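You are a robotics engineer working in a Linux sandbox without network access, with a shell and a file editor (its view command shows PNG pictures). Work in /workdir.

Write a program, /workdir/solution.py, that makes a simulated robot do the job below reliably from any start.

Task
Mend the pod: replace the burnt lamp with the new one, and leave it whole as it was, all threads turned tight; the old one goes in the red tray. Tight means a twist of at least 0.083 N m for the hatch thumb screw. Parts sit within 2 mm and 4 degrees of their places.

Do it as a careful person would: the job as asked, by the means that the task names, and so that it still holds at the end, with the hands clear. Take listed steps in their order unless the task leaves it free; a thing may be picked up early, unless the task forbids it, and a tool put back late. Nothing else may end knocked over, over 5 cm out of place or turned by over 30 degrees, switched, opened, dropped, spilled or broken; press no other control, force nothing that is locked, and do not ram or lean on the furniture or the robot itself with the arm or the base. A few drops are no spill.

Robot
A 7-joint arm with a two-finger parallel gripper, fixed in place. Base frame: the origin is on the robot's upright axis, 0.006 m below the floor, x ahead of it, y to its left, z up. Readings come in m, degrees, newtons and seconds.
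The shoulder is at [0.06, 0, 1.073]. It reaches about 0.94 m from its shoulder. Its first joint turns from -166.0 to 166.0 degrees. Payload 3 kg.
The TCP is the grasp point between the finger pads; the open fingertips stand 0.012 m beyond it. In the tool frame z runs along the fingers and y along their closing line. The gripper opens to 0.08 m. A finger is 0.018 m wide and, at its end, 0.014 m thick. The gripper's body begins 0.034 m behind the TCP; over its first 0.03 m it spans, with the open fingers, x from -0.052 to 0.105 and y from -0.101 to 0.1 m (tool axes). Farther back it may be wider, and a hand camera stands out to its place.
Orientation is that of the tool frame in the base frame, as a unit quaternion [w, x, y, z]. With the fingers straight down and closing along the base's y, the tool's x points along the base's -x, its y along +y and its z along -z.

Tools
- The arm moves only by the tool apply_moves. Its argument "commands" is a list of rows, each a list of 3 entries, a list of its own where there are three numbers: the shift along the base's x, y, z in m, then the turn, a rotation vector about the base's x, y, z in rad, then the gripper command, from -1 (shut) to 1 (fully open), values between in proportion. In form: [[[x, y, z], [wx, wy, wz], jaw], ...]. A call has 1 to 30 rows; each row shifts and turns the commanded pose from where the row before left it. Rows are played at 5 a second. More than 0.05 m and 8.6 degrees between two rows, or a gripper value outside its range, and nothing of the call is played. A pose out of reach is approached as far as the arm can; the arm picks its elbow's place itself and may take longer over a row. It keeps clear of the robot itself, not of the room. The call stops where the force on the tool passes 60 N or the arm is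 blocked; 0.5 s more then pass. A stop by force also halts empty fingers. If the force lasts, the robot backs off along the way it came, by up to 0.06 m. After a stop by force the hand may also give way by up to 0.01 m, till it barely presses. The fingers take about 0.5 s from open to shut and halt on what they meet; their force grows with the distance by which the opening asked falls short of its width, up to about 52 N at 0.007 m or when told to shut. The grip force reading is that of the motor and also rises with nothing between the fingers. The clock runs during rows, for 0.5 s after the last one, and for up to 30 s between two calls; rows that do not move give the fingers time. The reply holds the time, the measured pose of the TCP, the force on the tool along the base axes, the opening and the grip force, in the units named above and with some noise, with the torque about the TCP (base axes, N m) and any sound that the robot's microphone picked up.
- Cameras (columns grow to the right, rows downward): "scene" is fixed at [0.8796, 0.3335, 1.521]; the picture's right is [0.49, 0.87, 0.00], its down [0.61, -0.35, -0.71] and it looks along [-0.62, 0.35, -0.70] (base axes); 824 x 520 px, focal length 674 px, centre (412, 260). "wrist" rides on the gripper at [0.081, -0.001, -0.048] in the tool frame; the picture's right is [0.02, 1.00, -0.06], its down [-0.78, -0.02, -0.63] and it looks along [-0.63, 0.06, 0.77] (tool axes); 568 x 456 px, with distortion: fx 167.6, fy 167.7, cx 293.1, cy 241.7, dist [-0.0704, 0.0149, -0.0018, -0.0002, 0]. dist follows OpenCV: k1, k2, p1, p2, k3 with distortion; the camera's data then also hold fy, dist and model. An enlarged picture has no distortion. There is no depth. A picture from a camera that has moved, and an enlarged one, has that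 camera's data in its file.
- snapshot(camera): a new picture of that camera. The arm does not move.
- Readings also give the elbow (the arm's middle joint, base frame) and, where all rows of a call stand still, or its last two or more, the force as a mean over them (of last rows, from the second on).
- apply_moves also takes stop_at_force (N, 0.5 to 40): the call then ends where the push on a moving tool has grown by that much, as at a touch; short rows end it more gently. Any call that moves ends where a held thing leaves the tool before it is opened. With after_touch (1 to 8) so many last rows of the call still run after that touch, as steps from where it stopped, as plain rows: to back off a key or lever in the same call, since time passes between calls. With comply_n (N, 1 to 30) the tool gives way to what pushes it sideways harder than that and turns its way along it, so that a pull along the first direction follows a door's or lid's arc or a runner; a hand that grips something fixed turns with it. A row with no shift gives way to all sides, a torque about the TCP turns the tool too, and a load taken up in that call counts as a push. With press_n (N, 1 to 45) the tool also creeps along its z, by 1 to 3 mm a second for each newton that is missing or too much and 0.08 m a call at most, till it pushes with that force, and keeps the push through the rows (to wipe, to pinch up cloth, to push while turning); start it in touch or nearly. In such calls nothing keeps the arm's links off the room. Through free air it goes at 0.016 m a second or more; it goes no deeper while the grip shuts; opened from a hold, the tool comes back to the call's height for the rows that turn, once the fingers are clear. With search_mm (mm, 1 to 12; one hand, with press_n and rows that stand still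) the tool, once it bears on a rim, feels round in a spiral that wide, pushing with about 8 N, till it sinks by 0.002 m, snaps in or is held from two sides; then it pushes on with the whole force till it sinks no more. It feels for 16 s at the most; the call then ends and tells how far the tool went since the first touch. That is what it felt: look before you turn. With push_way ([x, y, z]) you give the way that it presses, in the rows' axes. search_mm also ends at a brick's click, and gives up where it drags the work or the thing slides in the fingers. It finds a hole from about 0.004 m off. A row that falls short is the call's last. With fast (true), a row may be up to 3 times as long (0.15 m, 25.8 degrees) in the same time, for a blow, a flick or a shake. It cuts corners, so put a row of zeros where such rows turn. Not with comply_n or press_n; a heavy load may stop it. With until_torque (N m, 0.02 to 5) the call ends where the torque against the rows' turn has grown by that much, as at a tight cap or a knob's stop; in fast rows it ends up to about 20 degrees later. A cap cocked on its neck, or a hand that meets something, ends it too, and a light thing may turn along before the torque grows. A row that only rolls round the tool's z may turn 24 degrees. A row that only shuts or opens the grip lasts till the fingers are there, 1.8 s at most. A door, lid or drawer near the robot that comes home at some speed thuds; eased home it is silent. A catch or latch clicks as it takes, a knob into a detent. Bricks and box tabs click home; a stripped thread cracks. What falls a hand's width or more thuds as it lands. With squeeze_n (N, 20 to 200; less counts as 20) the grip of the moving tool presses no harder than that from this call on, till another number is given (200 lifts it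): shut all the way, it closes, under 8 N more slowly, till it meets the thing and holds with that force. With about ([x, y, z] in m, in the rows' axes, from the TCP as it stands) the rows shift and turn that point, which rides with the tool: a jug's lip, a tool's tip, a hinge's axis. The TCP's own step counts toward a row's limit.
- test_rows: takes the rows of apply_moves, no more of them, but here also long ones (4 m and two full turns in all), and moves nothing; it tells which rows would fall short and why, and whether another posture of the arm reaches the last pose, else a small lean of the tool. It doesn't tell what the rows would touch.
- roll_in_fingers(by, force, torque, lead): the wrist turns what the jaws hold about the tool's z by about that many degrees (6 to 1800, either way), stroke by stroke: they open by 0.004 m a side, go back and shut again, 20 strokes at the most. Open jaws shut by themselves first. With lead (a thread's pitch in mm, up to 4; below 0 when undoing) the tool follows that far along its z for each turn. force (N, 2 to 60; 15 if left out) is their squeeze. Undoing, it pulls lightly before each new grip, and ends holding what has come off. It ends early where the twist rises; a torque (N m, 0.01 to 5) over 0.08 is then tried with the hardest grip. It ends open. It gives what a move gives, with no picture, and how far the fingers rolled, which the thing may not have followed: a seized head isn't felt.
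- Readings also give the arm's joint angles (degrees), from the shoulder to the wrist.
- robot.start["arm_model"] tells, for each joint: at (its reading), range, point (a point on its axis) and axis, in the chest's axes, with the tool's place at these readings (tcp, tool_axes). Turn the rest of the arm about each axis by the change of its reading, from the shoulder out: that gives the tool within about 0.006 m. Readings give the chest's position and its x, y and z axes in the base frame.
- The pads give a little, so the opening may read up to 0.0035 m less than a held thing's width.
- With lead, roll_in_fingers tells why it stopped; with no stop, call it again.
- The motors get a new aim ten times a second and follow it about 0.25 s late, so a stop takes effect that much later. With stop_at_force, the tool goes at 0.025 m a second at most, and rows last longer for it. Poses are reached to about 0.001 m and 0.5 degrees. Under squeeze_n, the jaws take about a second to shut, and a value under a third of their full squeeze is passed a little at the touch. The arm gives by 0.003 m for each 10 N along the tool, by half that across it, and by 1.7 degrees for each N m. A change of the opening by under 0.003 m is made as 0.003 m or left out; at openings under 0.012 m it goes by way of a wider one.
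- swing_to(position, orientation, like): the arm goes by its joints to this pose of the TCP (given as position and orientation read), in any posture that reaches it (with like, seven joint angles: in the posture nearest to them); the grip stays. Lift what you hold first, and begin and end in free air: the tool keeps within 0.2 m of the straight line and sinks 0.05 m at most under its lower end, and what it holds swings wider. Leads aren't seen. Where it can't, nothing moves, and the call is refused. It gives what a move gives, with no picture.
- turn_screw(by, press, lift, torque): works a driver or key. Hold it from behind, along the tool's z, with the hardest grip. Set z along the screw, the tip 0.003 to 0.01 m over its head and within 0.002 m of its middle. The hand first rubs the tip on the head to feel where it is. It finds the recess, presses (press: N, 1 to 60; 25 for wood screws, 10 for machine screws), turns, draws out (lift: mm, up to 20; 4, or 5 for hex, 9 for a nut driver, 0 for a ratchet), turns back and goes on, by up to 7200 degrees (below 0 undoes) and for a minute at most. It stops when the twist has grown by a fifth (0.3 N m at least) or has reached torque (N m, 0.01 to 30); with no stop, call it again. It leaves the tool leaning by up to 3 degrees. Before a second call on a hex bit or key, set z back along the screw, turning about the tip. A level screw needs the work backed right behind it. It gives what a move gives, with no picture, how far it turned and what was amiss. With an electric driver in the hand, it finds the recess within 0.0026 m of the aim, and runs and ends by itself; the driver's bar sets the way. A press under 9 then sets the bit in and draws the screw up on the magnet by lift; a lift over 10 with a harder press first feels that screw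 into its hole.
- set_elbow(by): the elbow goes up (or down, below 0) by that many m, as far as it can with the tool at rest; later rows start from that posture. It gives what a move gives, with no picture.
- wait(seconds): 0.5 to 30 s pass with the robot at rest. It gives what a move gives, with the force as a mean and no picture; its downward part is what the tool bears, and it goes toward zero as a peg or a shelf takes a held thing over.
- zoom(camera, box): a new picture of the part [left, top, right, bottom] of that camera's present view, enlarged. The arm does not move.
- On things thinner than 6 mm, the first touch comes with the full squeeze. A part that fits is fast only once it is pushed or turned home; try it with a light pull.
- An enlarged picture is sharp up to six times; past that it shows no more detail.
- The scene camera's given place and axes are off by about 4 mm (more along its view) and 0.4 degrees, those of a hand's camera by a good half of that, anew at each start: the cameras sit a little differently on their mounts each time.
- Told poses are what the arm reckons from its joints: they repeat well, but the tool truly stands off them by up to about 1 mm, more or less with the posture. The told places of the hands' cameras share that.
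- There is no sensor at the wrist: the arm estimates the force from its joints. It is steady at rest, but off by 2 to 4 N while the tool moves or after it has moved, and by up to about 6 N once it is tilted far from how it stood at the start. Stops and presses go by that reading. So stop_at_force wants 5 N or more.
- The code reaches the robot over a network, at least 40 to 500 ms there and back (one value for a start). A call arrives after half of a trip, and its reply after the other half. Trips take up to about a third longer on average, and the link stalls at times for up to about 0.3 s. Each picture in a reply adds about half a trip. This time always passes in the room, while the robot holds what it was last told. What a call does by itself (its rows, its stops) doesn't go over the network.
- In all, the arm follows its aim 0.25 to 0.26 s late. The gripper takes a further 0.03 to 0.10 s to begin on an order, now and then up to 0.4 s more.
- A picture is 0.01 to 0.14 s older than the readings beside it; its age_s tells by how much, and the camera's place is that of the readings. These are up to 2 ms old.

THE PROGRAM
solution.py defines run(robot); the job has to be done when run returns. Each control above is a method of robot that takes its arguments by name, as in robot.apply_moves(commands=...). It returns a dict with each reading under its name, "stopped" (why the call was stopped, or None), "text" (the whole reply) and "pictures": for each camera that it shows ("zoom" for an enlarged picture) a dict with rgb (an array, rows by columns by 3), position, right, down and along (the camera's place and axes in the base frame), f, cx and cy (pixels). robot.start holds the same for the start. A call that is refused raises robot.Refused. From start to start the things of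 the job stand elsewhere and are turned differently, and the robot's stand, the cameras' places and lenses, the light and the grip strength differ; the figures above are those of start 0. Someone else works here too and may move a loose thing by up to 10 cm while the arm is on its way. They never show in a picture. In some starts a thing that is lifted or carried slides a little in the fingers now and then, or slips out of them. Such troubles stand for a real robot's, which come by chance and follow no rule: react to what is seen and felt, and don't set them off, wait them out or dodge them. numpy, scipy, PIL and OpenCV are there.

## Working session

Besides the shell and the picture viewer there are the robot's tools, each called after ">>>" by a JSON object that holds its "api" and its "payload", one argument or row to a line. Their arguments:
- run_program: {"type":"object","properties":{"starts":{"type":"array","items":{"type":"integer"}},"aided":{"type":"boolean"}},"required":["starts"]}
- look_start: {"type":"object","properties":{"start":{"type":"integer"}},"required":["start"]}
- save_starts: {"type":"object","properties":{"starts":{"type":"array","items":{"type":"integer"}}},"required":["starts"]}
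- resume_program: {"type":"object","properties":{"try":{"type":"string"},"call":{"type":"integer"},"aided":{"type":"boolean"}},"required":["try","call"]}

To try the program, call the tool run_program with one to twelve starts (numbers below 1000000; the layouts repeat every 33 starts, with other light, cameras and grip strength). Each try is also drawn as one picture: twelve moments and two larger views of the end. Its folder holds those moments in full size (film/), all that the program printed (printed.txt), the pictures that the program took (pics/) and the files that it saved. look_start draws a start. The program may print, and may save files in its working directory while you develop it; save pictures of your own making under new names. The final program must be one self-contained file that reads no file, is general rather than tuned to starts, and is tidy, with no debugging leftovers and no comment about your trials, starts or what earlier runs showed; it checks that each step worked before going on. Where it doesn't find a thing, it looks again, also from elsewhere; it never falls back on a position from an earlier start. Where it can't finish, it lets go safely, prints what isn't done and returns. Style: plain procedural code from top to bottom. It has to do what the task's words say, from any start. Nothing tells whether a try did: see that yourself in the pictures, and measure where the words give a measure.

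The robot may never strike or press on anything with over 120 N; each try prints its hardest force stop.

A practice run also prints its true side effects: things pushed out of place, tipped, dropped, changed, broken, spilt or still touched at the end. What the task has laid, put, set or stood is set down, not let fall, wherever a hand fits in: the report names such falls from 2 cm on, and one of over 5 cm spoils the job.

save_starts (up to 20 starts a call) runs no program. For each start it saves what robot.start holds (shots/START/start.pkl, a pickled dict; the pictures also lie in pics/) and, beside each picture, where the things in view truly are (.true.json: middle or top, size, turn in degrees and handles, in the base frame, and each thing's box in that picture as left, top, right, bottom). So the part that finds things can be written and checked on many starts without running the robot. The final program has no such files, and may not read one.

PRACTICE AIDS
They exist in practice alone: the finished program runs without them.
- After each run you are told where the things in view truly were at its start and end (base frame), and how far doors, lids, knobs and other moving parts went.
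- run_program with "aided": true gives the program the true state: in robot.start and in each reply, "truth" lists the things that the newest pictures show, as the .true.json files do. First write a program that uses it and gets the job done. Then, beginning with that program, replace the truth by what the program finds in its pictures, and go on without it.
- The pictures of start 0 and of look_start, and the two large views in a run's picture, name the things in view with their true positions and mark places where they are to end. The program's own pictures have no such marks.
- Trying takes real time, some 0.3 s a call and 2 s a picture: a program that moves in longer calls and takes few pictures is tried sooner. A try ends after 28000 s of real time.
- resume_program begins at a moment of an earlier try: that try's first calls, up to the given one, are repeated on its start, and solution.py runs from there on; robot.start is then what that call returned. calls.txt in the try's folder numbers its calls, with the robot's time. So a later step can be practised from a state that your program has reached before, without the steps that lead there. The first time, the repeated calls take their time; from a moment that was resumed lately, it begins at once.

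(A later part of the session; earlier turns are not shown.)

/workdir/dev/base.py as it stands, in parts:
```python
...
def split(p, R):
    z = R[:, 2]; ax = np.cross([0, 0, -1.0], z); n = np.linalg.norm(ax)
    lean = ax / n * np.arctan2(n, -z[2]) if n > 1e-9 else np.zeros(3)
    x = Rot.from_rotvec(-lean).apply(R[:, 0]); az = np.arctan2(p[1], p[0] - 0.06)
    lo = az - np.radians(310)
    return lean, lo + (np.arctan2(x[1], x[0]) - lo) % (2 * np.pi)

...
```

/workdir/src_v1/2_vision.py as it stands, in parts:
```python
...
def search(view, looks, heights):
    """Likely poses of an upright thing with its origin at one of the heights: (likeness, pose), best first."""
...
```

>>> {"api": "run_program", "payload": {
  "starts": [2,4,5,6,7,8,9,10,11,12,13,30],
  "aided": true
}}

```text
start 2: the program ran to its end; ended at 508 s after 231 calls; force stops 0; side effects: ep hatch is still touched; picture: runs/023_start2/film.png
truly, at the start (base frame, m): pod hatch middle [0.696, 0.447, 0.818], turned -60.0 degrees; new lamp middle [0.795, 0.221, 0.757], turned 138.0 degrees; hatch thumb screw middle [0.715, 0.415, 0.825], turned 154.0 degrees; red tray top [0.529, 0.618, 0.754], turned -13.0 degrees
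truly, at the end (base frame, m): pod hatch middle [0.62, 0.406, 0.991], turned -124.0 degrees; new lamp middle [0.688, 0.461, 0.807], turned -60.0 degrees; hatch thumb screw middle [0.599, 0.374, 0.992], turned -23.0 degrees; burnt lamp middle [0.529, 0.617, 0.761], turned -70.0 degrees; red tray top [0.53, 0.618, 0.754], turned -13.0 degrees; engine pod middle [0.693, 0.452, 0.787], turned -60.0 degrees; engine pod board middle [0.679, 0.452, 0.753], turned -41.0 degrees; red tray middle [0.53, 0.618, 0.758], turned -13.0 degrees; engine pod leaflet middle [0.961, 0.645, 0.874], turned -26.0 degrees
                   ~~~~~~~~~~~~~~~~~~~~~~~~~~~~~~^^^^^^^^^^^^^
  File "solution.py", line 1253, in f
    r = getattr(s.r, name)(**k); _D["n"] += 1
           ~~~~~~~~~~~~^^
Refused: row 18 steps farther than a row can; nothing moved

calls 230 sim 508 cpu 15

start 4: the program ran to its end; ended at 823 s after 293 calls; force stops 0; side effects: none; picture: runs/023_start4/film.png
truly, at the start (base frame, m): pod hatch middle [0.306, 0.699, 0.823], turned -23.0 degrees; new lamp middle [0.505, 0.597, 0.761], turned -76.0 degrees; hatch thumb screw middle [0.341, 0.684, 0.829], turned -23.0 degrees; red tray top [0.096, 0.772, 0.759], turned 20.0 degrees
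truly, at the end (base frame, m): pod hatch middle [0.306, 0.697, 0.823], turned -24.0 degrees; hatch thumb screw middle [0.341, 0.682, 0.829], turned 115.0 degrees; burnt lamp middle [0.096, 0.772, 0.765], turned -60.0 degrees; red tray top [0.096, 0.772, 0.759], turned 20.0 degrees; engine pod middle [0.302, 0.699, 0.792], turned -24.0 degrees; engine pod board middle [0.317, 0.696, 0.757], turned -6.0 degrees; engine pod leaflet middle [0.378, 0.928, 0.879], turned -7.0 degrees; red tray middle [0.096, 0.772, 0.763], turned 20.0 degrees
calls 293 sim 822 cpu 16

start 5: the program ran to its end; ended at 722 s after 289 calls; force stops 0; side effects: none; picture: runs/023_start5/film.png
truly, at the start (base frame, m): pod hatch middle [0.332, 0.693, 0.829], turned -3.0 degrees; new lamp middle [0.47, 0.559, 0.756], turned 119.0 degrees; hatch thumb screw middle [0.371, 0.691, 0.836], turned 168.0 degrees; red tray top [0.08, 0.742, 0.763], turned -10.0 degrees; engine pod middle [0.328, 0.694, 0.797], turned -3.0 degrees; engine pod board middle [0.348, 0.695, 0.762], turned -3.0 degrees
truly, at the end (base frame, m): pod hatch middle [0.334, 0.694, 0.829], turned -5.0 degrees; hatch thumb screw middle [0.373, 0.69, 0.835], turned -1.0 degrees; engine pod middle [0.33, 0.694, 0.797], turned -5.0 degrees; engine pod board middle [0.35, 0.698, 0.762], turned -3.0 degrees; red tray middle [0.081, 0.745, 0.767], turned -10.0 degrees; engine pod leaflet middle [0.35, 1.036, 0.882], turned 8.0 degrees
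calls 289 sim 722 cpu 16

start 6: the program ran to its end; ended at 748 s after 299 calls; force stops 0; side effects: none; picture: runs/023_start6/film.png
truly, at the start (base frame, m): pod hatch middle [0.247, 0.672, 0.819], turned -18.0 degrees; new lamp middle [0.372, 0.549, 0.758], turned 159.0 degrees; hatch thumb screw middle [0.283, 0.66, 0.826], turned 177.0 degrees; red tray top [-0.015, 0.719, 0.755], turned 137.0 degrees; engine pod middle [0.243, 0.674, 0.788], turned -18.0 degrees; engine pod board middle [0.227, 0.658, 0.754], turned -3.0 degrees
truly, at the end (base frame, m): pod hatch middle [0.25, 0.671, 0.819], turned -19.0 degrees; hatch thumb screw middle [0.285, 0.659, 0.825], turned -38.0 degrees; burnt lamp middle [-0.014, 0.72, 0.762], turned -90.0 degrees; red tray top [-0.014, 0.72, 0.755], turned 137.0 degrees; engine pod middle [0.245, 0.673, 0.788], turned -19.0 degrees; engine pod board middle [0.228, 0.66, 0.754], turned -3.0 degrees; engine pod leaflet middle [0.184, 0.946, 0.876], turned 1.0 degrees; red tray middle [-0.014, 0.72, 0.759], turned 137.0 degrees
calls 299 sim 748 cpu 16

start 7: the program ran to its end; ended at 748 s after 278 calls; force stops 0; side effects: none; picture: runs/023_start7/film.png
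truly, at the start (base frame, m): pod hatch middle [0.637, 0.428, 0.823], turned -42.0 degrees; new lamp middle [0.711, 0.161, 0.754], turned -109.0 degrees; hatch thumb screw middle [0.664, 0.404, 0.83], turned -86.0 degrees; red tray top [0.505, 0.591, 0.762], turned 13.0 degrees
truly, at the end (base frame, m): pod hatch middle [0.637, 0.427, 0.823], turned -42.0 degrees; hatch thumb screw middle [0.664, 0.402, 0.829], turned -32.0 degrees; burnt lamp middle [0.506, 0.591, 0.768], turned -20.0 degrees; red tray top [0.506, 0.592, 0.762], turned 13.0 degrees; engine pod middle [0.633, 0.43, 0.793], turned -43.0 degrees; engine pod board middle [0.629, 0.42, 0.76], turned -40.0 degrees; engine pod leaflet middle [0.83, 0.637, 0.881], turned -57.0 degrees; red tray middle [0.506, 0.592, 0.765], turned 13.0 degrees
calls 278 sim 748 cpu 15

start 8: the program ran to its end; ended at 741 s after 285 calls; force stops 1, the hardest at 63 N; side effects: none; picture: runs/023_start8/film.png
truly, at the start (base frame, m): pod hatch middle [0.272, 0.67, 0.809], turned 9.0 degrees; new lamp middle [0.427, 0.523, 0.742], turned -1.0 degrees; hatch thumb screw middle [0.308, 0.676, 0.816], turned 48.0 degrees; red tray top [0.013, 0.676, 0.748], turned 75.0 degrees; red tray middle [0.013, 0.676, 0.752], turned 75.0 degrees; engine pod middle [0.268, 0.67, 0.779], turned 9.0 degrees; engine pod board middle [0.243, 0.652, 0.747], turned 2.0 degrees
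truly, at the end (base frame, m): pod hatch middle [0.273, 0.67, 0.809], turned 8.0 degrees; hatch thumb screw middle [0.309, 0.674, 0.815], turned -6.0 degrees; burnt lamp middle [0.013, 0.676, 0.754], turned 0.0 degrees; red tray top [0.013, 0.676, 0.748], turned 75.0 degrees; engine pod middle [0.269, 0.669, 0.779], turned 8.0 degrees; engine pod board middle [0.244, 0.653, 0.747], turned 2.0 degrees; red tray middle [0.013, 0.676, 0.752], turned 75.0 degrees; engine pod leaflet middle [0.148, 0.983, 0.868], turned -2.0 degrees
calls 285 sim 741 cpu 17

start 9: the program ran to its end; ended at 652 s after 274 calls; force stops 0; side effects: none; picture: runs/023_start9/film.png
truly, at the start (base frame, m): pod hatch middle [0.364, 0.716, 0.821], turned 14.0 degrees; new lamp middle [0.53, 0.573, 0.761], turned 75.0 degrees; hatch thumb screw middle [0.4, 0.725, 0.828], turned -173.0 degrees; red tray top [0.171, 0.751, 0.759], turned 137.0 degrees; engine pod middle [0.36, 0.715, 0.791], turned 14.0 degrees; engine pod board middle [0.376, 0.689, 0.757], turned -3.0 degrees
truly, at the end (base frame, m): pod hatch middle [0.371, 0.71, 0.821], turned 6.0 degrees; hatch thumb screw middle [0.407, 0.714, 0.827], turned -28.0 degrees; burnt lamp middle [0.17, 0.752, 0.765], turned 10.0 degrees; red tray top [0.171, 0.754, 0.759], turned 137.0 degrees; engine pod middle [0.366, 0.709, 0.791], turned 6.0 degrees; engine pod board middle [0.376, 0.691, 0.757], turned -3.0 degrees; engine pod leaflet middle [0.289, 0.955, 0.878], turned -8.0 degrees; red tray middle [0.171, 0.754, 0.763], turned 137.0 degrees
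calls 274 sim 652 cpu 15

start 10: the program ran to its end; ended at 1131 s after 536 calls; force stops 0; side effects: none; picture: runs/023_start10/film.png
truly, at the start (base frame, m): pod hatch middle [0.38, 0.625, 0.815], turned 3.0 degrees; new lamp middle [0.567, 0.468, 0.746], turned 43.0 degrees; hatch thumb screw middle [0.417, 0.627, 0.823], turned 9.0 degrees; red tray top [0.167, 0.709, 0.753], turned -157.0 degrees; red tray middle [0.167, 0.709, 0.757], turned -157.0 degrees; engine pod middle [0.375, 0.625, 0.785], turned 3.0 degrees
truly, at the end (base frame, m): pod hatch middle [0.38, 0.632, 0.815], turned 3.0 degrees; hatch thumb screw middle [0.417, 0.633, 0.821], turned 34.0 degrees; burnt lamp middle [0.166, 0.715, 0.759], turned 10.0 degrees; red tray top [0.167, 0.714, 0.753], turned -157.0 degrees; engine pod middle [0.375, 0.631, 0.785], turned 3.0 degrees; engine pod board middle [0.38, 0.632, 0.751], turned -6.0 degrees; red tray middle [0.167, 0.714, 0.757], turned -157.0 degrees; engine pod leaflet middle [0.301, 0.934, 0.873], turned -10.0 degrees
Not done: tighten the thumb screw
calls 536 sim 1131 cpu 22

start 11: the program ran to its end; ended at 456 s after 172 calls; force stops 0; side effects: none; picture: runs/023_start11/film.png
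truly, at the start (base frame, m): pod hatch middle [0.38, 0.537, 0.825], turned -37.0 degrees; new lamp middle [0.556, 0.313, 0.762], turned 97.0 degrees; hatch thumb screw middle [0.411, 0.514, 0.832], turned -159.0 degrees; red tray top [0.237, 0.726, 0.76], turned -154.0 degrees; engine pod middle [0.377, 0.539, 0.794], turned -37.0 degrees; engine pod board middle [0.362, 0.511, 0.758], turned -46.0 degrees; red tray middle [0.237, 0.726, 0.764], turned -154.0 degrees
truly, at the end (base frame, m): pod hatch middle [0.38, 0.536, 0.825], turned -37.0 degrees; new lamp middle [0.556, 0.313, 0.762], turned 97.0 degrees; hatch thumb screw middle [0.411, 0.513, 0.835], turned 22.0 degrees; engine pod middle [0.376, 0.539, 0.794], turned -37.0 degrees; engine pod board middle [0.362, 0.511, 0.758], turned -46.0 degrees
Not done: take the hatch off; put the burnt lamp in the red tray; fit the new lamp; put the hatch back; tighten the thumb screw
calls 172 sim 456 cpu 12

start 12: the program ran to its end; ended at 619 s after 263 calls; force stops 0; side effects: ep hatch is still touched; picture: runs/023_start12/film.png
truly, at the start (base frame, m): pod hatch middle [0.631, 0.42, 0.81], turned -42.0 degrees; new lamp middle [0.716, 0.242, 0.749], turned -162.0 degrees; hatch thumb screw middle [0.659, 0.395, 0.817], turned -120.0 degrees; red tray top [0.458, 0.585, 0.746], turned 50.0 degrees
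truly, at the end (base frame, m): pod hatch middle [0.585, 0.606, 0.856], turned -83.0 degrees; new lamp middle [0.62, 0.429, 0.799], turned -43.0 degrees; hatch thumb screw middle [0.59, 0.569, 0.862], turned -99.0 degrees; burnt lamp middle [0.458, 0.585, 0.753], turned -80.0 degrees; red tray top [0.458, 0.585, 0.746], turned 50.0 degrees; red tray middle [0.458, 0.585, 0.75], turned 50.0 degrees; engine pod middle [0.627, 0.423, 0.779], turned -43.0 degrees; engine pod board middle [0.63, 0.403, 0.745], turned -39.0 degrees; engine pod leaflet middle [0.84, 0.62, 0.866], turned -23.0 degrees
                   ~~~~~~~~~~~~~~~~~~~~~~~~~~~~~~^^^^^^^^^^^^^
  File "solution.py", line 1253, in f
    r = getattr(s.r, name)(**k); _D["n"] += 1
           ~~~~~~~~~~~~^^
Refused: row 14 steps farther than a row can; nothing moved

calls 262 sim 618 cpu 19

start 13: the program ran to its end; ended at 758 s after 297 calls; force stops 0; side effects: none; picture: runs/023_start13/film.png
truly, at the start (base frame, m): pod hatch middle [0.265, 0.674, 0.823], turned 20.0 degrees; new lamp middle [0.517, 0.643, 0.762], turned -11.0 degrees; hatch thumb screw middle [0.301, 0.687, 0.829], turned 177.0 degrees; red tray top [0.036, 0.701, 0.76], turned -75.0 degrees; engine pod middle [0.261, 0.673, 0.792], turned 20.0 degrees
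truly, at the end (base frame, m): pod hatch middle [0.267, 0.679, 0.823], turned 21.0 degrees; hatch thumb screw middle [0.303, 0.692, 0.829], turned 81.0 degrees; burnt lamp middle [0.038, 0.705, 0.766], turned 20.0 degrees; red tray top [0.038, 0.705, 0.76], turned -75.0 degrees; engine pod middle [0.263, 0.678, 0.792], turned 20.0 degrees; engine pod board middle [0.281, 0.677, 0.758], turned 7.0 degrees; engine pod leaflet middle [0.27, 0.944, 0.879], turned 17.0 degrees; red tray middle [0.038, 0.705, 0.764], turned -75.0 degrees
calls 297 sim 758 cpu 16

start 30: the program ran to its end; ended at 927 s after 417 calls; force stops 0; side effects: none; picture: runs/023_start30/film.png
truly, at the start (base frame, m): pod hatch middle [0.635, 0.303, 0.815], turned -36.0 degrees; new lamp middle [0.762, 0.1, 0.754], turned 55.0 degrees; hatch thumb screw middle [0.665, 0.281, 0.822], turned -156.0 degrees; red tray top [0.488, 0.491, 0.752], turned 81.0 degrees; red tray middle [0.488, 0.491, 0.755], turned 81.0 degrees; engine pod middle [0.631, 0.306, 0.784], turned -36.0 degrees; engine pod board middle [0.635, 0.277, 0.751], turned -50.0 degrees
truly, at the end (base frame, m): pod hatch middle [0.637, 0.306, 0.815], turned -36.0 degrees; hatch thumb screw middle [0.667, 0.284, 0.821], turned 12.0 degrees; burnt lamp middle [0.491, 0.492, 0.758], turned -30.0 degrees; red tray top [0.49, 0.493, 0.752], turned 81.0 degrees; engine pod middle [0.633, 0.309, 0.784], turned -36.0 degrees; engine pod board middle [0.637, 0.279, 0.751], turned -50.0 degrees; engine pod leaflet middle [0.827, 0.552, 0.871], turned -55.0 degrees; red tray middle [0.49, 0.493, 0.755], turned 81.0 degrees
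calls 417 sim 927 cpu 19
```

```bash
cd /workdir && python dev/ev.py '023*'; du -sh runs; df -h /workdir | tail -1
```

```text
023_start4 twF pop snap low[-7.4 -0.2 14.4] h4.2 h1.9 h0.3 h0.5 twT |  | calls 293 sim 822 cpu 16
023_start5 twF pop snap low[-8.6 -0.3 14.5] h5.5 h3.0 h0.6 h0.3 twT |  | calls 289 sim 722 cpu 16
023_start6 twF pop snap low[-7.5 0.4 14.0] h5.1 h2.6 h0.3 h0.2 twT |  | calls 299 sim 748 cpu 16
023_start7 twF pop snap low[-6.3 0.7 13.2] h4.7 h2.3 h0.1 twT |  | calls 278 sim 748 cpu 15
023_start8 twF pop #149 pick_lamp=None snap #190 STOP push_home stopped in row 2: the force on the tool passed its limit at 63 N (the  low[-6.9 0.5 13.1] h4.1 h1.7 h0.0 twT | pick_lamp2 find_lamp4 | calls 285 sim 741 cpu 17
023_start9 twF pop snap low[-7.1 -0.3 13.6] h4.4 h2.2 h0.3 twT |  | calls 274 sim 652 cpu 15
023_start10 twF pop snap low[-7.4 -0.1 14.4] h5.3 h3.2 h0.9 h0.2 twF h0.3 h0.5 twF h0.1 h0.1 twF h0.3 h0.3 twF h0.3 h0.3 twF h0.0 h0.3 twF h0.1 h0.1 twF h0.3 h0.4 twF #535 tighten_screw=False |  | Not done: tighten the thumb screw / calls 536 sim 1131 cpu 22
023_start11 twF #70 REACH(free_spot) #72 REACH(see_pod) #74 REACH(measure_hatch) #76 REACH(measure_hatch) #78 REACH(lift_hatch) #81 REACH(grip) #88 grip=False #88 lift_hatch=None #95 REACH(measure_hatch) #97 REACH(lift_hatch) #100 REACH(grip) #108 grip=False #108 lift_hatch=None #109 REACH(free_spot) #111 REACH(see_pod) #113 REACH(measure_hatch) #115 REACH(measure_hatch) #117 REACH(lift_hatch) #120 REACH(grip) #129 REACH(grip) #129 grip=False #129 lift_hatch=None #130 REACH(free_spot) #132 REACH(see_pod) #134 REACH(measure_hatch) #136 REACH(measure_hatch) #138 REACH(lift_hatch) #141 REACH(grip) #150 grip=False #150 lift_hatch=None #157 REACH(measure_hatch) #159 REACH(lift_hatch) #162 REACH(grip) #171 grip=False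 #171 lift_hatch=None #171 take_hatch_off=False #172 REACH() | lift_hatch5 | Not done: take the hatch off; put the burnt lamp in the red tray; fit the new lamp; put the hatch back; tighten the thumb screw / calls 172 sim 456 cpu 12
023_start13 twF pop snap low[-6.9 0.9 14.7] h5.3 h2.8 h0.2 h0.2 twT |  | calls 297 sim 758 cpu 16
023_start30 twF pop snap low[-8.4 0.1 14.5] h5.3 h2.8 h0.4 twF h0.4 h0.4 twF h0.2 h0.3 twF h0.4 h0.5 twF h0.5 h0.3 twT |  | calls 417 sim 927 cpu 19
1.4G	runs
/dev/vda        252G  2.9G   79G   4% /
```

```bash
cd /workdir && for s in 2 12; do dev/lg 023_start$s "> put_hatch_back" "Traceback" "appl.[23]\]|TRUE|measure_hatch" | tail -22 | cut -c1-150; done; dev/lg 023_start11 "#6[0-9] roll" "#89" "fit|TRUE|^ [<>]" | cut -c1-200 | head -20; sed -n 66,73p runs/023_start11/calls.txt | cut -c1-300
```

```text
 < in_hand [8.5 0.1 13.9|-0.1 1.1 -0.1]
 < lift_hatch [8.5 0.1 13.9|-0.1 1.1 -0.1]
 #217 appl[10] t488 pod[-8.4 0.4 48.6|-0.4 1.0 0.1] F [-1.7 -0.3 -0.6] T [0.14 -0.36 -0.1] w11.6 
 fit103 follow_pod 0.53 [694.7 448.2 823.8|-60.0] d [0.2 -0.2 0.0|0.0] 
 fit104 follow_pod 0.53 [694.7 448.2 823.8|-60.0] d [0.2 -0.2 0.0|0.0] 
 > see_pod #218
 #219 appl[5] t489 pod[0.1 0.4 59.7|-0.4 0.3 0.2] F [-1.3 0.8 -0.5] T [0.0 -0.26 -0.13] w11.6 
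 fit105 follow_pod 0.52 [694.6 448.4 823.8|-60.0] d [-0.0 -0.2 0.0|0.1] 
 fit106 follow_pod 0.52 [694.6 448.4 823.8|-60.0] d [-0.0 -0.2 0.0|0.1] 
 #221 appl[14] t493 pod[-0.4 9.5 189.3|-64.7 0.3 0.2] F [-0.3 0.7 -1.3] T [0.17 -0.13 -0.14] w11.6 
 < search ((0.9460 [691.8 447.6 823.8|-58.5]) (0.5956 [996.6 667.6 823.8|-105.3]))
 #223 appl[13] t496 pod[0.2 0.0 59.5|-0.3 0.2 0.0] F [0.9 0.6 1.5] T [-0.07 -0.05 -0.07] w11.6 
 fit107 follow_pod 0.53 [695.0 448.4 823.8|-60.0] d [1.0 3.1 0.0|-1.6] 
 fit108 follow_pod 0.53 [695.0 448.4 823.8|-60.0] d [1.0 3.1 0.0|-1.6] 
 #225 appl[17] t500 pod[203.9 -60.1 189.5|-82.4 0.1 0.0] F [-0.7 1.8 -1.0] T [-0.04 -0.09 -0.11] w11.6 
 < search ((0.9587 [693.7 447.8 823.8|-60.9]) (0.7645 [987.3 1068.9 823.8|-80.7]))
 #227 appl[15] t504 pod[0.1 0.7 60.2|-0.4 0.5 0.1] F [-1.6 -0.3 -1.4] T [0.04 -0.22 -0.09] w11.6 
 fit109 follow_pod 0.53 [695.0 448.4 823.8|-60.1] d [0.1 1.4 0.0|0.9] 
 fit110 follow_pod 0.53 [695.0 448.4 823.8|-60.1] d [0.1 1.4 0.0|0.9] 
 #229 appl[14] t508 pod[-2.1 -79.5 189.7|-62.9 0.1 0.1] F [-0.6 0.6 -1.1] T [-0.02 -0.12 -0.14] w11.6 
 < search ((0.7681 [1061.9 979.4 823.8|-89.3]) (0.6846 [694.1 448.6 823.8|-61.0]))
 Traceback (most recent call last):
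 fit113 follow_pod 0.54 [630.8 418.9 816.8|-43.1] d [0.2 0.4 -0.0|-0.1] 
 fit114 follow_pod 0.54 [630.8 418.9 816.8|-43.1] d [0.2 0.4 -0.0|-0.1] 
 > see_pod #248
 #249 appl[5] t590 pod[0.2 0.3 59.2|0.5 0.1 -0.1] F [-1.0 2.5 -1.8] T [-0.14 -0.06 -0.13] w11.7 
 fit115 follow_pod 0.52 [630.6 419.1 816.8|-43.1] d [-0.1 0.3 -0.0|-0.1] 
 fit116 follow_pod 0.52 [630.6 419.1 816.8|-43.1] d [-0.1 0.3 -0.0|-0.1] 
 #251 appl[16] t595 pod[4.2 19.7 189.3|-80.7 0.4 -0.2] F [1.2 1.0 -1.5] T [-0.11 0.28 -0.1] w11.7 
 < search ((0.8742 [628.0 416.0 816.8|-41.6]) (0.6078 [625.3 420.9 816.8|137.3]))
 #253 appl[16] t599 pod[0.8 1.4 60.1|0.1 0.0 -0.3] F [0.5 1.1 -1.0] T [-0.05 0.11 0.02] w11.7 
 fit117 follow_pod 0.53 [631.0 418.9 816.8|-43.1] d [0.4 4.2 -0.0|-1.4] 
 fit118 follow_pod 0.53 [631.0 418.9 816.8|-43.1] d [0.4 4.2 -0.0|-1.5] 
 #255 appl[19] t604 pod[210.4 -62.0 189.9|-99.5 0.1 -0.2] F [-1.1 2.4 -0.9] T [-0.24 0.01 -0.11] w11.7 
 < search ((0.9436 [629.5 417.3 816.8|-44.1]) (0.8487 [625.4 420.3 816.8|136.4]))
 #257 appl[18] t609 pod[0.6 1.1 59.2|0.2 0.1 -0.3] F [-0.4 1.5 -2.4] T [-0.07 -0.02 -0.1] w11.7 
 fit119 follow_pod 0.55 [630.8 418.9 816.8|-43.0] d [-0.2 2.1 -0.0|1.0] 
 fit120 follow_pod 0.55 [630.8 418.9 816.8|-43.0] d [-0.2 2.1 -0.0|1.0] 
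 #259 appl[16] t613 pod[4.6 -79.5 189.8|-80.9 0.2 -0.2] F [-0.1 0.9 -0.9] T [-0.02 0.03 -0.23] w11.7 
 < search ((0.7134 [872.7 951.9 816.8|-82.8]) (0.5811 [629.1 417.1 816.8|-44.1]))
 #261 appl[17] t618 pod[299.6 -328.5 60.3|-0.1 0.2 -0.2] F [-0.9 0.9 -1.2] T [-0.05 0.04 -0.07] w11.7 ['out of reach approached as far as the arm can:
 fit121 follow_pod 0.00 [872.7 951.9 816.8|-82.8] d [0.0 0.0 0.0|0.0] 
 fit122 follow_pod 0.00 [872.7 951.9 816.8|-82.8] d [0.0 0.0 0.0|0.0] 
 Traceback (most recent call last):
 #66 roll[-1800.0 -0.8 30] t220 pod[37.9 -0.1 24.2|140.0 0.2 -0.1] F [1.1 0.5 -0.4] T [-0.27 0.24 -0.12] w14.8 ['fingers rolled: -500.0' 'strokes: 4' 'stopped: it has come off its thread and is still 
 #67 appl[5 5] t222 pod[37.8 -0.2 21.5|140.0 0.2 -0.1] F [1.3 -0.1 -0.1] T [-0.24 0.34 -0.06] w14.8 
 #68 appl[2] t223 pod[37.9 -0.2 21.6|140.0 0.2 -0.1] F [1.4] T [-0.25 0.35 -0.06] w25.8 
 #69 appl[4] t225 pod[37.6 -0.1 46.4|140.0 0.2 -0.1] F [0.0 1.5 -0.6] T [-0.23 0.19 -0.05] w25.8 
 #70 appl[27] t227 pod[32.5 2.6 113.4|162.9 -0.1 -0.1] F [-1.2 0.2 0.4] T [-0.17 0.05 -0.16] w25.8 ['out of reach approached as far as the arm can: row 7 (row 7: joint 7 ']
 #72 appl[30] t229 pod[32.5 2.6 113.4|162.9 0.1 -0.1] F [-1.2 0.0 0.3] T [-0.16 0.04 -0.16] w25.8 ['out of reach approached as far as the arm can: row 2 (row 2: joint 7 ']
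 #74 appl[26] t231 pod[32.5 2.8 113.4|163.0 0.1 -0.1] F [-1.4 0.1 0.3] T [-0.17 0.02 -0.15] w25.8 ['out of reach approached as far as the arm can: row 2 (row 2: joint 7 ']
 #76 appl[30] t232 pod[32.5 2.8 113.4|163.0 0.1 -0.1] F [-1.3 0.2 0.4] T [-0.18 0.04 -0.17] w25.8 ['out of reach approached as far as the arm can: row 2 (row 2: joint 7 ']
 #78 appl[30] t234 pod[32.5 2.8 113.4|163.0 0.1 -0.1] F [-1.2 0.2 0.3] T [-0.18 0.04 -0.16] w25.8 ['out of reach approached as far as the arm can: row 2 (row 2: joint 7 ']
 #80 appl[2] t236 pod[32.6 2.8 113.4|163.0 0.1 -0.1] F [-1.3 0.2 0.3] T [-0.18 0.04 -0.16] w25.8 
 #81 appl[29] t236 pod[32.6 2.8 113.4|163.0 0.1 -0.1] F [-1.3 0.2 0.3] T [-0.18 0.03 -0.16] w25.8 ['out of reach approached as far as the arm can: row 1 (row 1: joint 7 ']
 #82 appl[30 6] t243 pod[32.6 2.8 113.4|163.0 0.1 -0.1] F [-1.3 0.2 0.3] T [-0.18 0.03 -0.15] w25.8 
 #83 appl[30 6] t250 pod[32.5 2.8 113.4|163.0 0.1 -0.1] F [-1.2 0.1 0.4] T [-0.17 0.04 -0.15] w25.8 
 #84 appl[11 6] t253 pod[32.5 2.8 113.4|163.0 0.1 -0.1] F [-1.3 0.1 0.4] T [-0.17 0.03 -0.15] w25.8 
 #85 appl[2 20] t255 pod[32.6 2.8 113.4|163.0 0.1 -0.1] F [-1.3 0.2 0.3] T [-0.18 0.04 -0.16] w0.0 
 #86 appl[2 200] t256 pod[32.6 2.8 113.4|163.0 0.1 -0.1] F [-1.2 0.3 0.4] T [-0.18 0.04 -0.15] w0.0 
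 #87 appl[2] t258 pod[32.6 2.8 113.4|163.0 0.1 -0.1] F [-1.2 0.3 0.3] T [-0.19 0.05 -0.16] w25.8 
 #88 appl[4] t259 pod[32.6 2.8 143.0|163.1 -0.1 -0.1] F [-0.2 -0.6 0.7] T [0.05 0.25 -0.08] w25.8 
 #89 appl[15] t263 pod[38.5 22.1 287.1|98.9 0.1 -0.1] F [-0.6 1.2 -0.3] T [-0.19 0.04 -0.07] w25.8 
66 220.1 s roll_in_fingers
67 221.8 s apply_moves
68 223.0 s apply_moves
69 224.6 s apply_moves
70 227.1 s apply_moves
71 227.4 s snapshot
72 228.9 s apply_moves
73 229.2 s zoom
```

```bash
cd /workdir && dev/lg 023_start8 "> plug_lamp_in" "< plug" "appl.3\]|TRUE [^n]" | tail -22 | cut -c1-170;  dev/lg 023_start10 "> tighten_screw" "#360 " | grep -E "roll|appl.6 |thumb|engine pod \[" | cut -c1-150 | head -70
```

```text
 > in_hand #179
 fit88 in_hand 0.96 [259.3 666.9 808.5|8.2 0.1 0.0] d [0.8 0.2 0.4|0.1 -0.1 0.0] 
 < in_hand [0.2 0.1 18.8|-0.1 0.3 0.0]
 TRUE new lamp [0.258 0.668 0.807] -172.0 0 [0.801 0.813]
 TRUE new lamp [0.257 0.667 0.807] -172.0 0 [0.801 0.813]
 TRUE new lamp [0.258 0.667 0.807] -172.0 0 [0.801 0.813]
 #186 appl[9 6] t453 pod[-14.6 0.0 3.8|0.0 0.3 0.0] F [0.5 1.2 0.9] T [-0.08 0.09 -0.09] w13.5 ['TOUCH3']
 TRUE new lamp [0.258 0.667 0.806] -172.0 0 [0.8 0.812]
 > push_home #186
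 #187 appl[6 10] t455 pod[-14.2 0.2 1.8|0.0 0.2 0.0] F [0.0 -4.1 11.2] T [-0.16 0.01 -0.07] w13.5 
 TRUE new lamp [0.259 0.667 0.804] -172.0 0 [0.798 0.81]
 #188 appl[6 20] t457 pod[-14.2 0.4 1.2|0.0 0.2 0.0] F [-0.7 -7.4 19.1] T [-0.24 0.04 -0.06] w13.5 
 TRUE new lamp [0.259 0.667 0.803] -172.0 0 [0.797 0.809]
 #189 appl[6 30] t459 pod[-14.3 0.3 -0.9|0.0 0.1 0.2] F [-0.1 -9.8 30.6] T [-0.35 0.16 -0.05] w13.5 
 TRUE new lamp [0.259 0.668 0.801] -172.0 0 [0.795 0.807]
 #190 appl[6 38] t460 pod[-14.1 0.2 -3.5|0.1 0.1 0.0] F [0.7 -2.3 3.8] T [-0.34 0.31 -0.15] w13.5 ['heard: snap' 'stopped in row 2: the force on the tool passed its limit
 TRUE new lamp [0.259 0.667 0.799] -172.0 0 [0.792 0.805]
 #191 appl[6 1] t462 pod[-14.1 0.3 -3.5|0.1 0.1 0.0] F [0.7 -2.1 2.2] T [-0.31 0.3 -0.15] w13.5 
 < push_home None
 #192 appl[2] t464 pod[-14.1 0.2 -3.5|0.1 0.1 0.2] F [0.1 1.5 1.9] T [-0.33 0.02 -0.13] w26.4 
 #193 appl[4] t465 pod[-14.1 1.4 21.7|0.1 0.1 0.1] F [-0.4 0.1 -0.6] T [-0.11 -0.03 -0.06] w26.4 
 < plug_lamp_in None
 #238 roll[1800.0 0.8 20 0.1] t558 pod[37.8 -1.1 17.6|118.4 -0.0 -0.3] F [-0.8 0.5 0.5] T [-0.03 -0.1 0.03] w24.3 ['fingers rolled: 1140.0' 'strokes: 
 TRUE hatch thumb screw [0.416 0.627 0.824] 34.0 0 [0.813 0.836]
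 #249 roll[1800.0 0.8 20 0.1] t637 pod[36.4 -1.0 13.7|119.4 -0.3 -0.2] F [-0.5 0.5 0.3] T [0.0 -0.1 -0.06] w24.4 ['fingers rolled: 1140.0' 'strokes: 7
 TRUE hatch thumb screw [0.416 0.626 0.822] -23.0 0 [0.81 0.833]
 TRUE engine pod [0.374 0.625 0.785] 2.0 0 [0.749 0.821]
 #260 roll[776.4626722418961 0.8 20 0.1] t679 pod[36.7 -0.4 14.7|-90.3] F [-1.7 0.9 0.8] T [0.0 -0.24 0.0] w24.4 ['fingers rolled: 244.0' 'strokes: 4'
 TRUE hatch thumb screw [0.415 0.627 0.821] 85.0 0 [0.81 0.833]
 TRUE engine pod [0.374 0.625 0.785] 3.0 0 [0.749 0.821]
 #272 appl[6 8] t698 pod[36.9 -0.2 14.3|44.8 -0.1 -0.3] F [-2.2 -2.6 7.4] T [-0.01 -0.07 0.04] w14.1 
 #273 appl[6 8 0.25] t700 pod[37.2 -0.2 14.1|30.2 -0.2 -0.1] F [-3.0 -3.5 9.7] T [0.17 -0.1 0.15] w13.9 
 TRUE hatch thumb screw [0.415 0.627 0.821] 75.0 0 [0.81 0.833]
 #275 appl[6 8 0.25] t702 pod[37.6 0.1 13.4|14.9 -0.1 -0.2] F [0.3 -0.4 5.2] T [0.04 -0.2 0.2] w14.0 
 TRUE hatch thumb screw [0.415 0.627 0.821] 74.0 0 [0.81 0.833]
 #277 appl[6 8 0.25] t704 pod[37.4 0.1 12.8|0.2 -0.5 -0.0] F [-0.9 -1.7 6.9] T [0.18 -0.2 0.12] w13.9 
 TRUE hatch thumb screw [0.415 0.627 0.821] 72.0 0 [0.81 0.833]
 #279 appl[6 8 0.25] t706 pod[38.4 -0.4 12.0|-14.7 -0.3 -0.3] F [-1.1 -4.1 7.7] T [0.17 -0.08 0.09] w14.1 
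 TRUE hatch thumb screw [0.415 0.627 0.821] 71.0 0 [0.81 0.833]
 #281 appl[6 8 0.25] t709 pod[37.0 -0.4 11.6|-29.9 -0.5 0.2] F [-1.6 -4.4 7.5] T [0.05 -0.16 -0.03] w14.1 
 TRUE hatch thumb screw [0.415 0.627 0.821] 70.0 0 [0.81 0.833]
 #283 appl[6 8 0.25] t711 pod[37.6 -0.4 11.2|-39.9 -0.2 0.2] F [-0.4 0.4 0.3] T [0.01 -0.15 -0.02] w14.1 ['stopped in row 5: the torque grew by the am
 TRUE hatch thumb screw [0.415 0.627 0.821] 69.0 0 [0.81 0.833]
 #285 appl[6 1] t713 pod[37.4 -0.4 11.2|-39.7 -0.2 0.2] F [-0.5 0.0 0.5] T [0.0 -0.08 0.05] w14.1 
 #297 roll[511.48407318842374 0.8 20 0.1] t748 pod[37.8 -0.4 14.4|-153.0 -0.4 0.0] F [-0.1 -0.1 -1.0] T [0.13 -0.07 0.03] w24.4 ['fingers rolled: 204.
 TRUE hatch thumb screw [0.416 0.627 0.821] 67.0 0 [0.81 0.833]
 TRUE engine pod [0.375 0.625 0.785] 2.0 0 [0.749 0.821]
 TRUE engine pod [0.375 0.625 0.785] 3.0 0 [0.749 0.821]
 #309 appl[6 8] t768 pod[37.0 -0.0 14.5|45.3 -0.2 -0.1] F [-1.6 -2.6 7.5] T [0.03 -0.02 -0.03] w13.9 
 #310 appl[6 8 0.25] t771 pod[37.8 0.2 14.0|30.4 -0.2 0.3] F [-0.6 -1.6 7.9] T [-0.01 -0.23 0.05] w14.0 
 TRUE hatch thumb screw [0.416 0.627 0.821] 66.0 0 [0.81 0.833]
 #312 appl[6 8 0.25] t773 pod[38.1 0.3 13.2|15.3] F [-0.2 -1.3 6.7] T [0.13 -0.04 0.06] w13.9 
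 TRUE hatch thumb screw [0.416 0.627 0.821] 65.0 0 [0.81 0.833]
 #314 appl[6 8 0.25] t775 pod[38.5 -0.1 12.7|0.2 0.3 0.1] F [-1.4 -4.0 8.6] T [-0.05 -0.03 0.1] w14.1 
 TRUE hatch thumb screw [0.416 0.627 0.821] 63.0 0 [0.81 0.833]
 #316 appl[6 8 0.25] t778 pod[37.9 -0.6 11.9|-14.7 0.0 0.2] F [-0.5 -4.1 7.9] T [0.05 -0.05 0.0] w14.1 
 TRUE hatch thumb screw [0.416 0.627 0.821] 62.0 0 [0.81 0.833]
 #318 appl[6 8 0.25] t780 pod[37.8 -0.5 11.2|-29.7 -0.1 0.0] F [-1.5 -2.7 7.8] T [-0.03 -0.06 0.12] w13.9 
 TRUE hatch thumb screw [0.416 0.627 0.821] 60.0 0 [0.81 0.833]
 TRUE engine pod [0.375 0.626 0.785] 3.0 0 [0.749 0.821]
 #320 appl[6 8 0.25] t782 pod[37.1 -0.3 11.1|-44.8] F [-1.9 -1.6 6.8] T [0.08 -0.21 0.0] w14.0 
 TRUE hatch thumb screw [0.416 0.627 0.821] 59.0 0 [0.81 0.833]
 #322 appl[6 1] t784 pod[37.1 0.0 11.2|-45.1] F [-0.2 0.8 0.2] T [0.13 -0.18 -0.03] w14.0 
 #331 roll[402.3993283200863 0.8 20 0.1] t807 pod[36.9 -0.0 13.6|-3.9 0.2 -0.0] F [-1.2 -0.2 0.1] T [0.1 -0.19 0.13] w24.4 ['fingers rolled: 2.0' 'str
 TRUE hatch thumb screw [0.416 0.628 0.821] 59.0 0 [0.81 0.833]
 #340 appl[6 8] t820 pod[37.1 -0.3 13.9|44.8 0.1 0.0] F [-2.6 -3.9 8.2] T [0.09 -0.18 0.03] w14.0 
 #341 appl[6 8 0.25] t823 pod[37.9 -0.1 13.5|29.9 -0.4 0.0] F [-1.1 -2.1 8.5] T [0.07 -0.25 0.14] w13.9 
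 TRUE hatch thumb screw [0.416 0.628 0.821] 57.0 0 [0.81 0.833]
 #343 appl[6 8 0.25] t825 pod[38.0 0.2 12.6|15.3 -0.2 0.3] F [0.5 0.1 7.5] T [0.02 -0.18 0.16] w14.1 
 #345 appl[6 8 0.25] t828 pod[38.2 -0.3 12.2|0.3 -0.2 0.3] F [1.6 -1.9 6.2] T [0.18 -0.06 0.08] w14.1 
 TRUE hatch thumb screw [0.416 0.628 0.821] 56.0 0 [0.81 0.833]
 #347 appl[6 8 0.25] t830 pod[38.2 -0.6 11.3|-14.6 0.1 0.1] F [-1.6 -3.1 7.4] T [-0.01 -0.25 0.16] w13.9 
 TRUE hatch thumb screw [0.416 0.628 0.821] 54.0 0 [0.81 0.833]
 #349 appl[6 8 0.25] t832 pod[37.3 -0.3 11.3|-29.6 0.0 0.1] F [-0.5 -5.1 6.6] T [0.17 -0.11 0.22] w14.0 
 #351 appl[6 8 0.25] t834 pod[36.9 -0.2 11.2|-44.9 0.0 0.1] F [-1.5 -3.7 6.5] T [0.05 -0.11 0.03] w13.9 
 TRUE hatch thumb screw [0.416 0.628 0.821] 53.0 0 [0.81 0.833]
 #353 appl[6 1] t836 pod[36.8 0.0 11.2|-45.1 0.1 -0.0] F [-0.3 -1.0 -0.2] T [0.16 -0.15 -0.02] w13.8 
```

```bash
cd /workdir && cat > dev/tw.py <<'E'
import sys,glob,re
for pat in sys.argv[1:]:
  for d in sorted(glob.glob('/workdir/runs/'+pat),key=lambda p:(p.split('_start')[0],int(p.split('start')[-1]))):
    L=[re.sub(' +',' ',l.strip()) for l in open(d+'/log.txt')]
    sc=pod=None; out=[]; on=False; pend=None; base=None; undo=0; tw=False
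    for s in L+['#']:
        m=re.match(r'TRUE hatch thumb screw \[.*?\] (\S+)',s)
        if m: sc=float(m.group(1))
        m=re.match(r'TRUE pod hatch \[.*?\] (\S+)',s)
        if m: pod=float(m.group(1))
        if s.startswith('> tighten'): on=True
        if s.startswith('> twist'): tw=True
        if s.startswith('< twist'): tw=False
        if s.startswith('#'):
            if pend:
                if base is None: base=sc-pod; p0=pod
                out.append('%s%d%s'%(pend[0],-((sc-pod-base+180)%360-180),pend[1])+('(p%d)'%(p0-pod) if abs(p0-pod)>1.5 else '')); pend=None
            if tw and not on and 'torque grew' in s: undo+=1
            if on and ' roll' in s and 'twist at the' in s: pend=('| R','')
            elif on and tw and re.search(r'appl\[\d+, (\d+, )?0\.\d+\]',s): pend=('','*' if 'torque grew' in s else '')
    print(d.split('/')[-1],'undo stops',undo,' '.join(out))
E
python dev/tw.py '022*' '023*'; grep -h -m1 -A3 "#70 appl" runs/023_start11/log.txt | cut -c1-300 | head -2
```

```text
022_start0 undo stops 0 | R0 13* 23*
022_start1 undo stops 0 | R0 6* 17 20*
022_start3 undo stops 0 | R0 10 15* 19*
022_start15 undo stops 0 | R0 5* 14 16 17*
023_start2 undo stops 0 
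023_start4 undo stops 0 | R0 14 16* 17* 23* 23* 24*
023_start5 undo stops 1 | R0 14 20* 22* 22* 23* 23*
023_start6 undo stops 1 | R0 14 23* 25* 26* 26* 27*
023_start7 undo stops 0 | R0 2* 8* 9* 11* 16* 18*
023_start8 undo stops 0 | R0 10* 13* 28 30* 30* 31*
023_start9 undo stops 0 | R0 9* 20* 33 34* 35* 35*
023_start10 undo stops 0 | R0 10 11 13 14 15 16* | R18 20 21 23 24 25 27 | R27 29 29 30 32 32 33 | R33 34 35 35 36 37 38 | R38 39* 39 40 41 41 42 | R41 42 43 43 44 45 45 | R45 45 46 47 47 48 49 | R48 49 50 50 51 51 52
023_start11 undo stops 0 
023_start12 undo stops 0 
023_start13 undo stops 0 | R0 14 16 18* 20* 20* 26
023_start30 undo stops 0 | R0 2 12 13 18 22 22* | R23 23 25 26 27 31 32 | R32 32 33* 34 34 34 34 | R34 36 36 37 37 37* 38 | R38 38 39 40 40* 41* 41
     #70 appl[27] t227 pod[32.5 2.6 113.4|162.9 -0.1 -0.1] F [-1.2, 0.2, 0.4] T [-0.17, 0.05, -0.16] w25.8 ['out of reach, approached as far as the arm can: row 7 (row 7: joint 7 ']
   < free_spot [326.0 471.5 755.2|-36.9 0.0 0.0]
```

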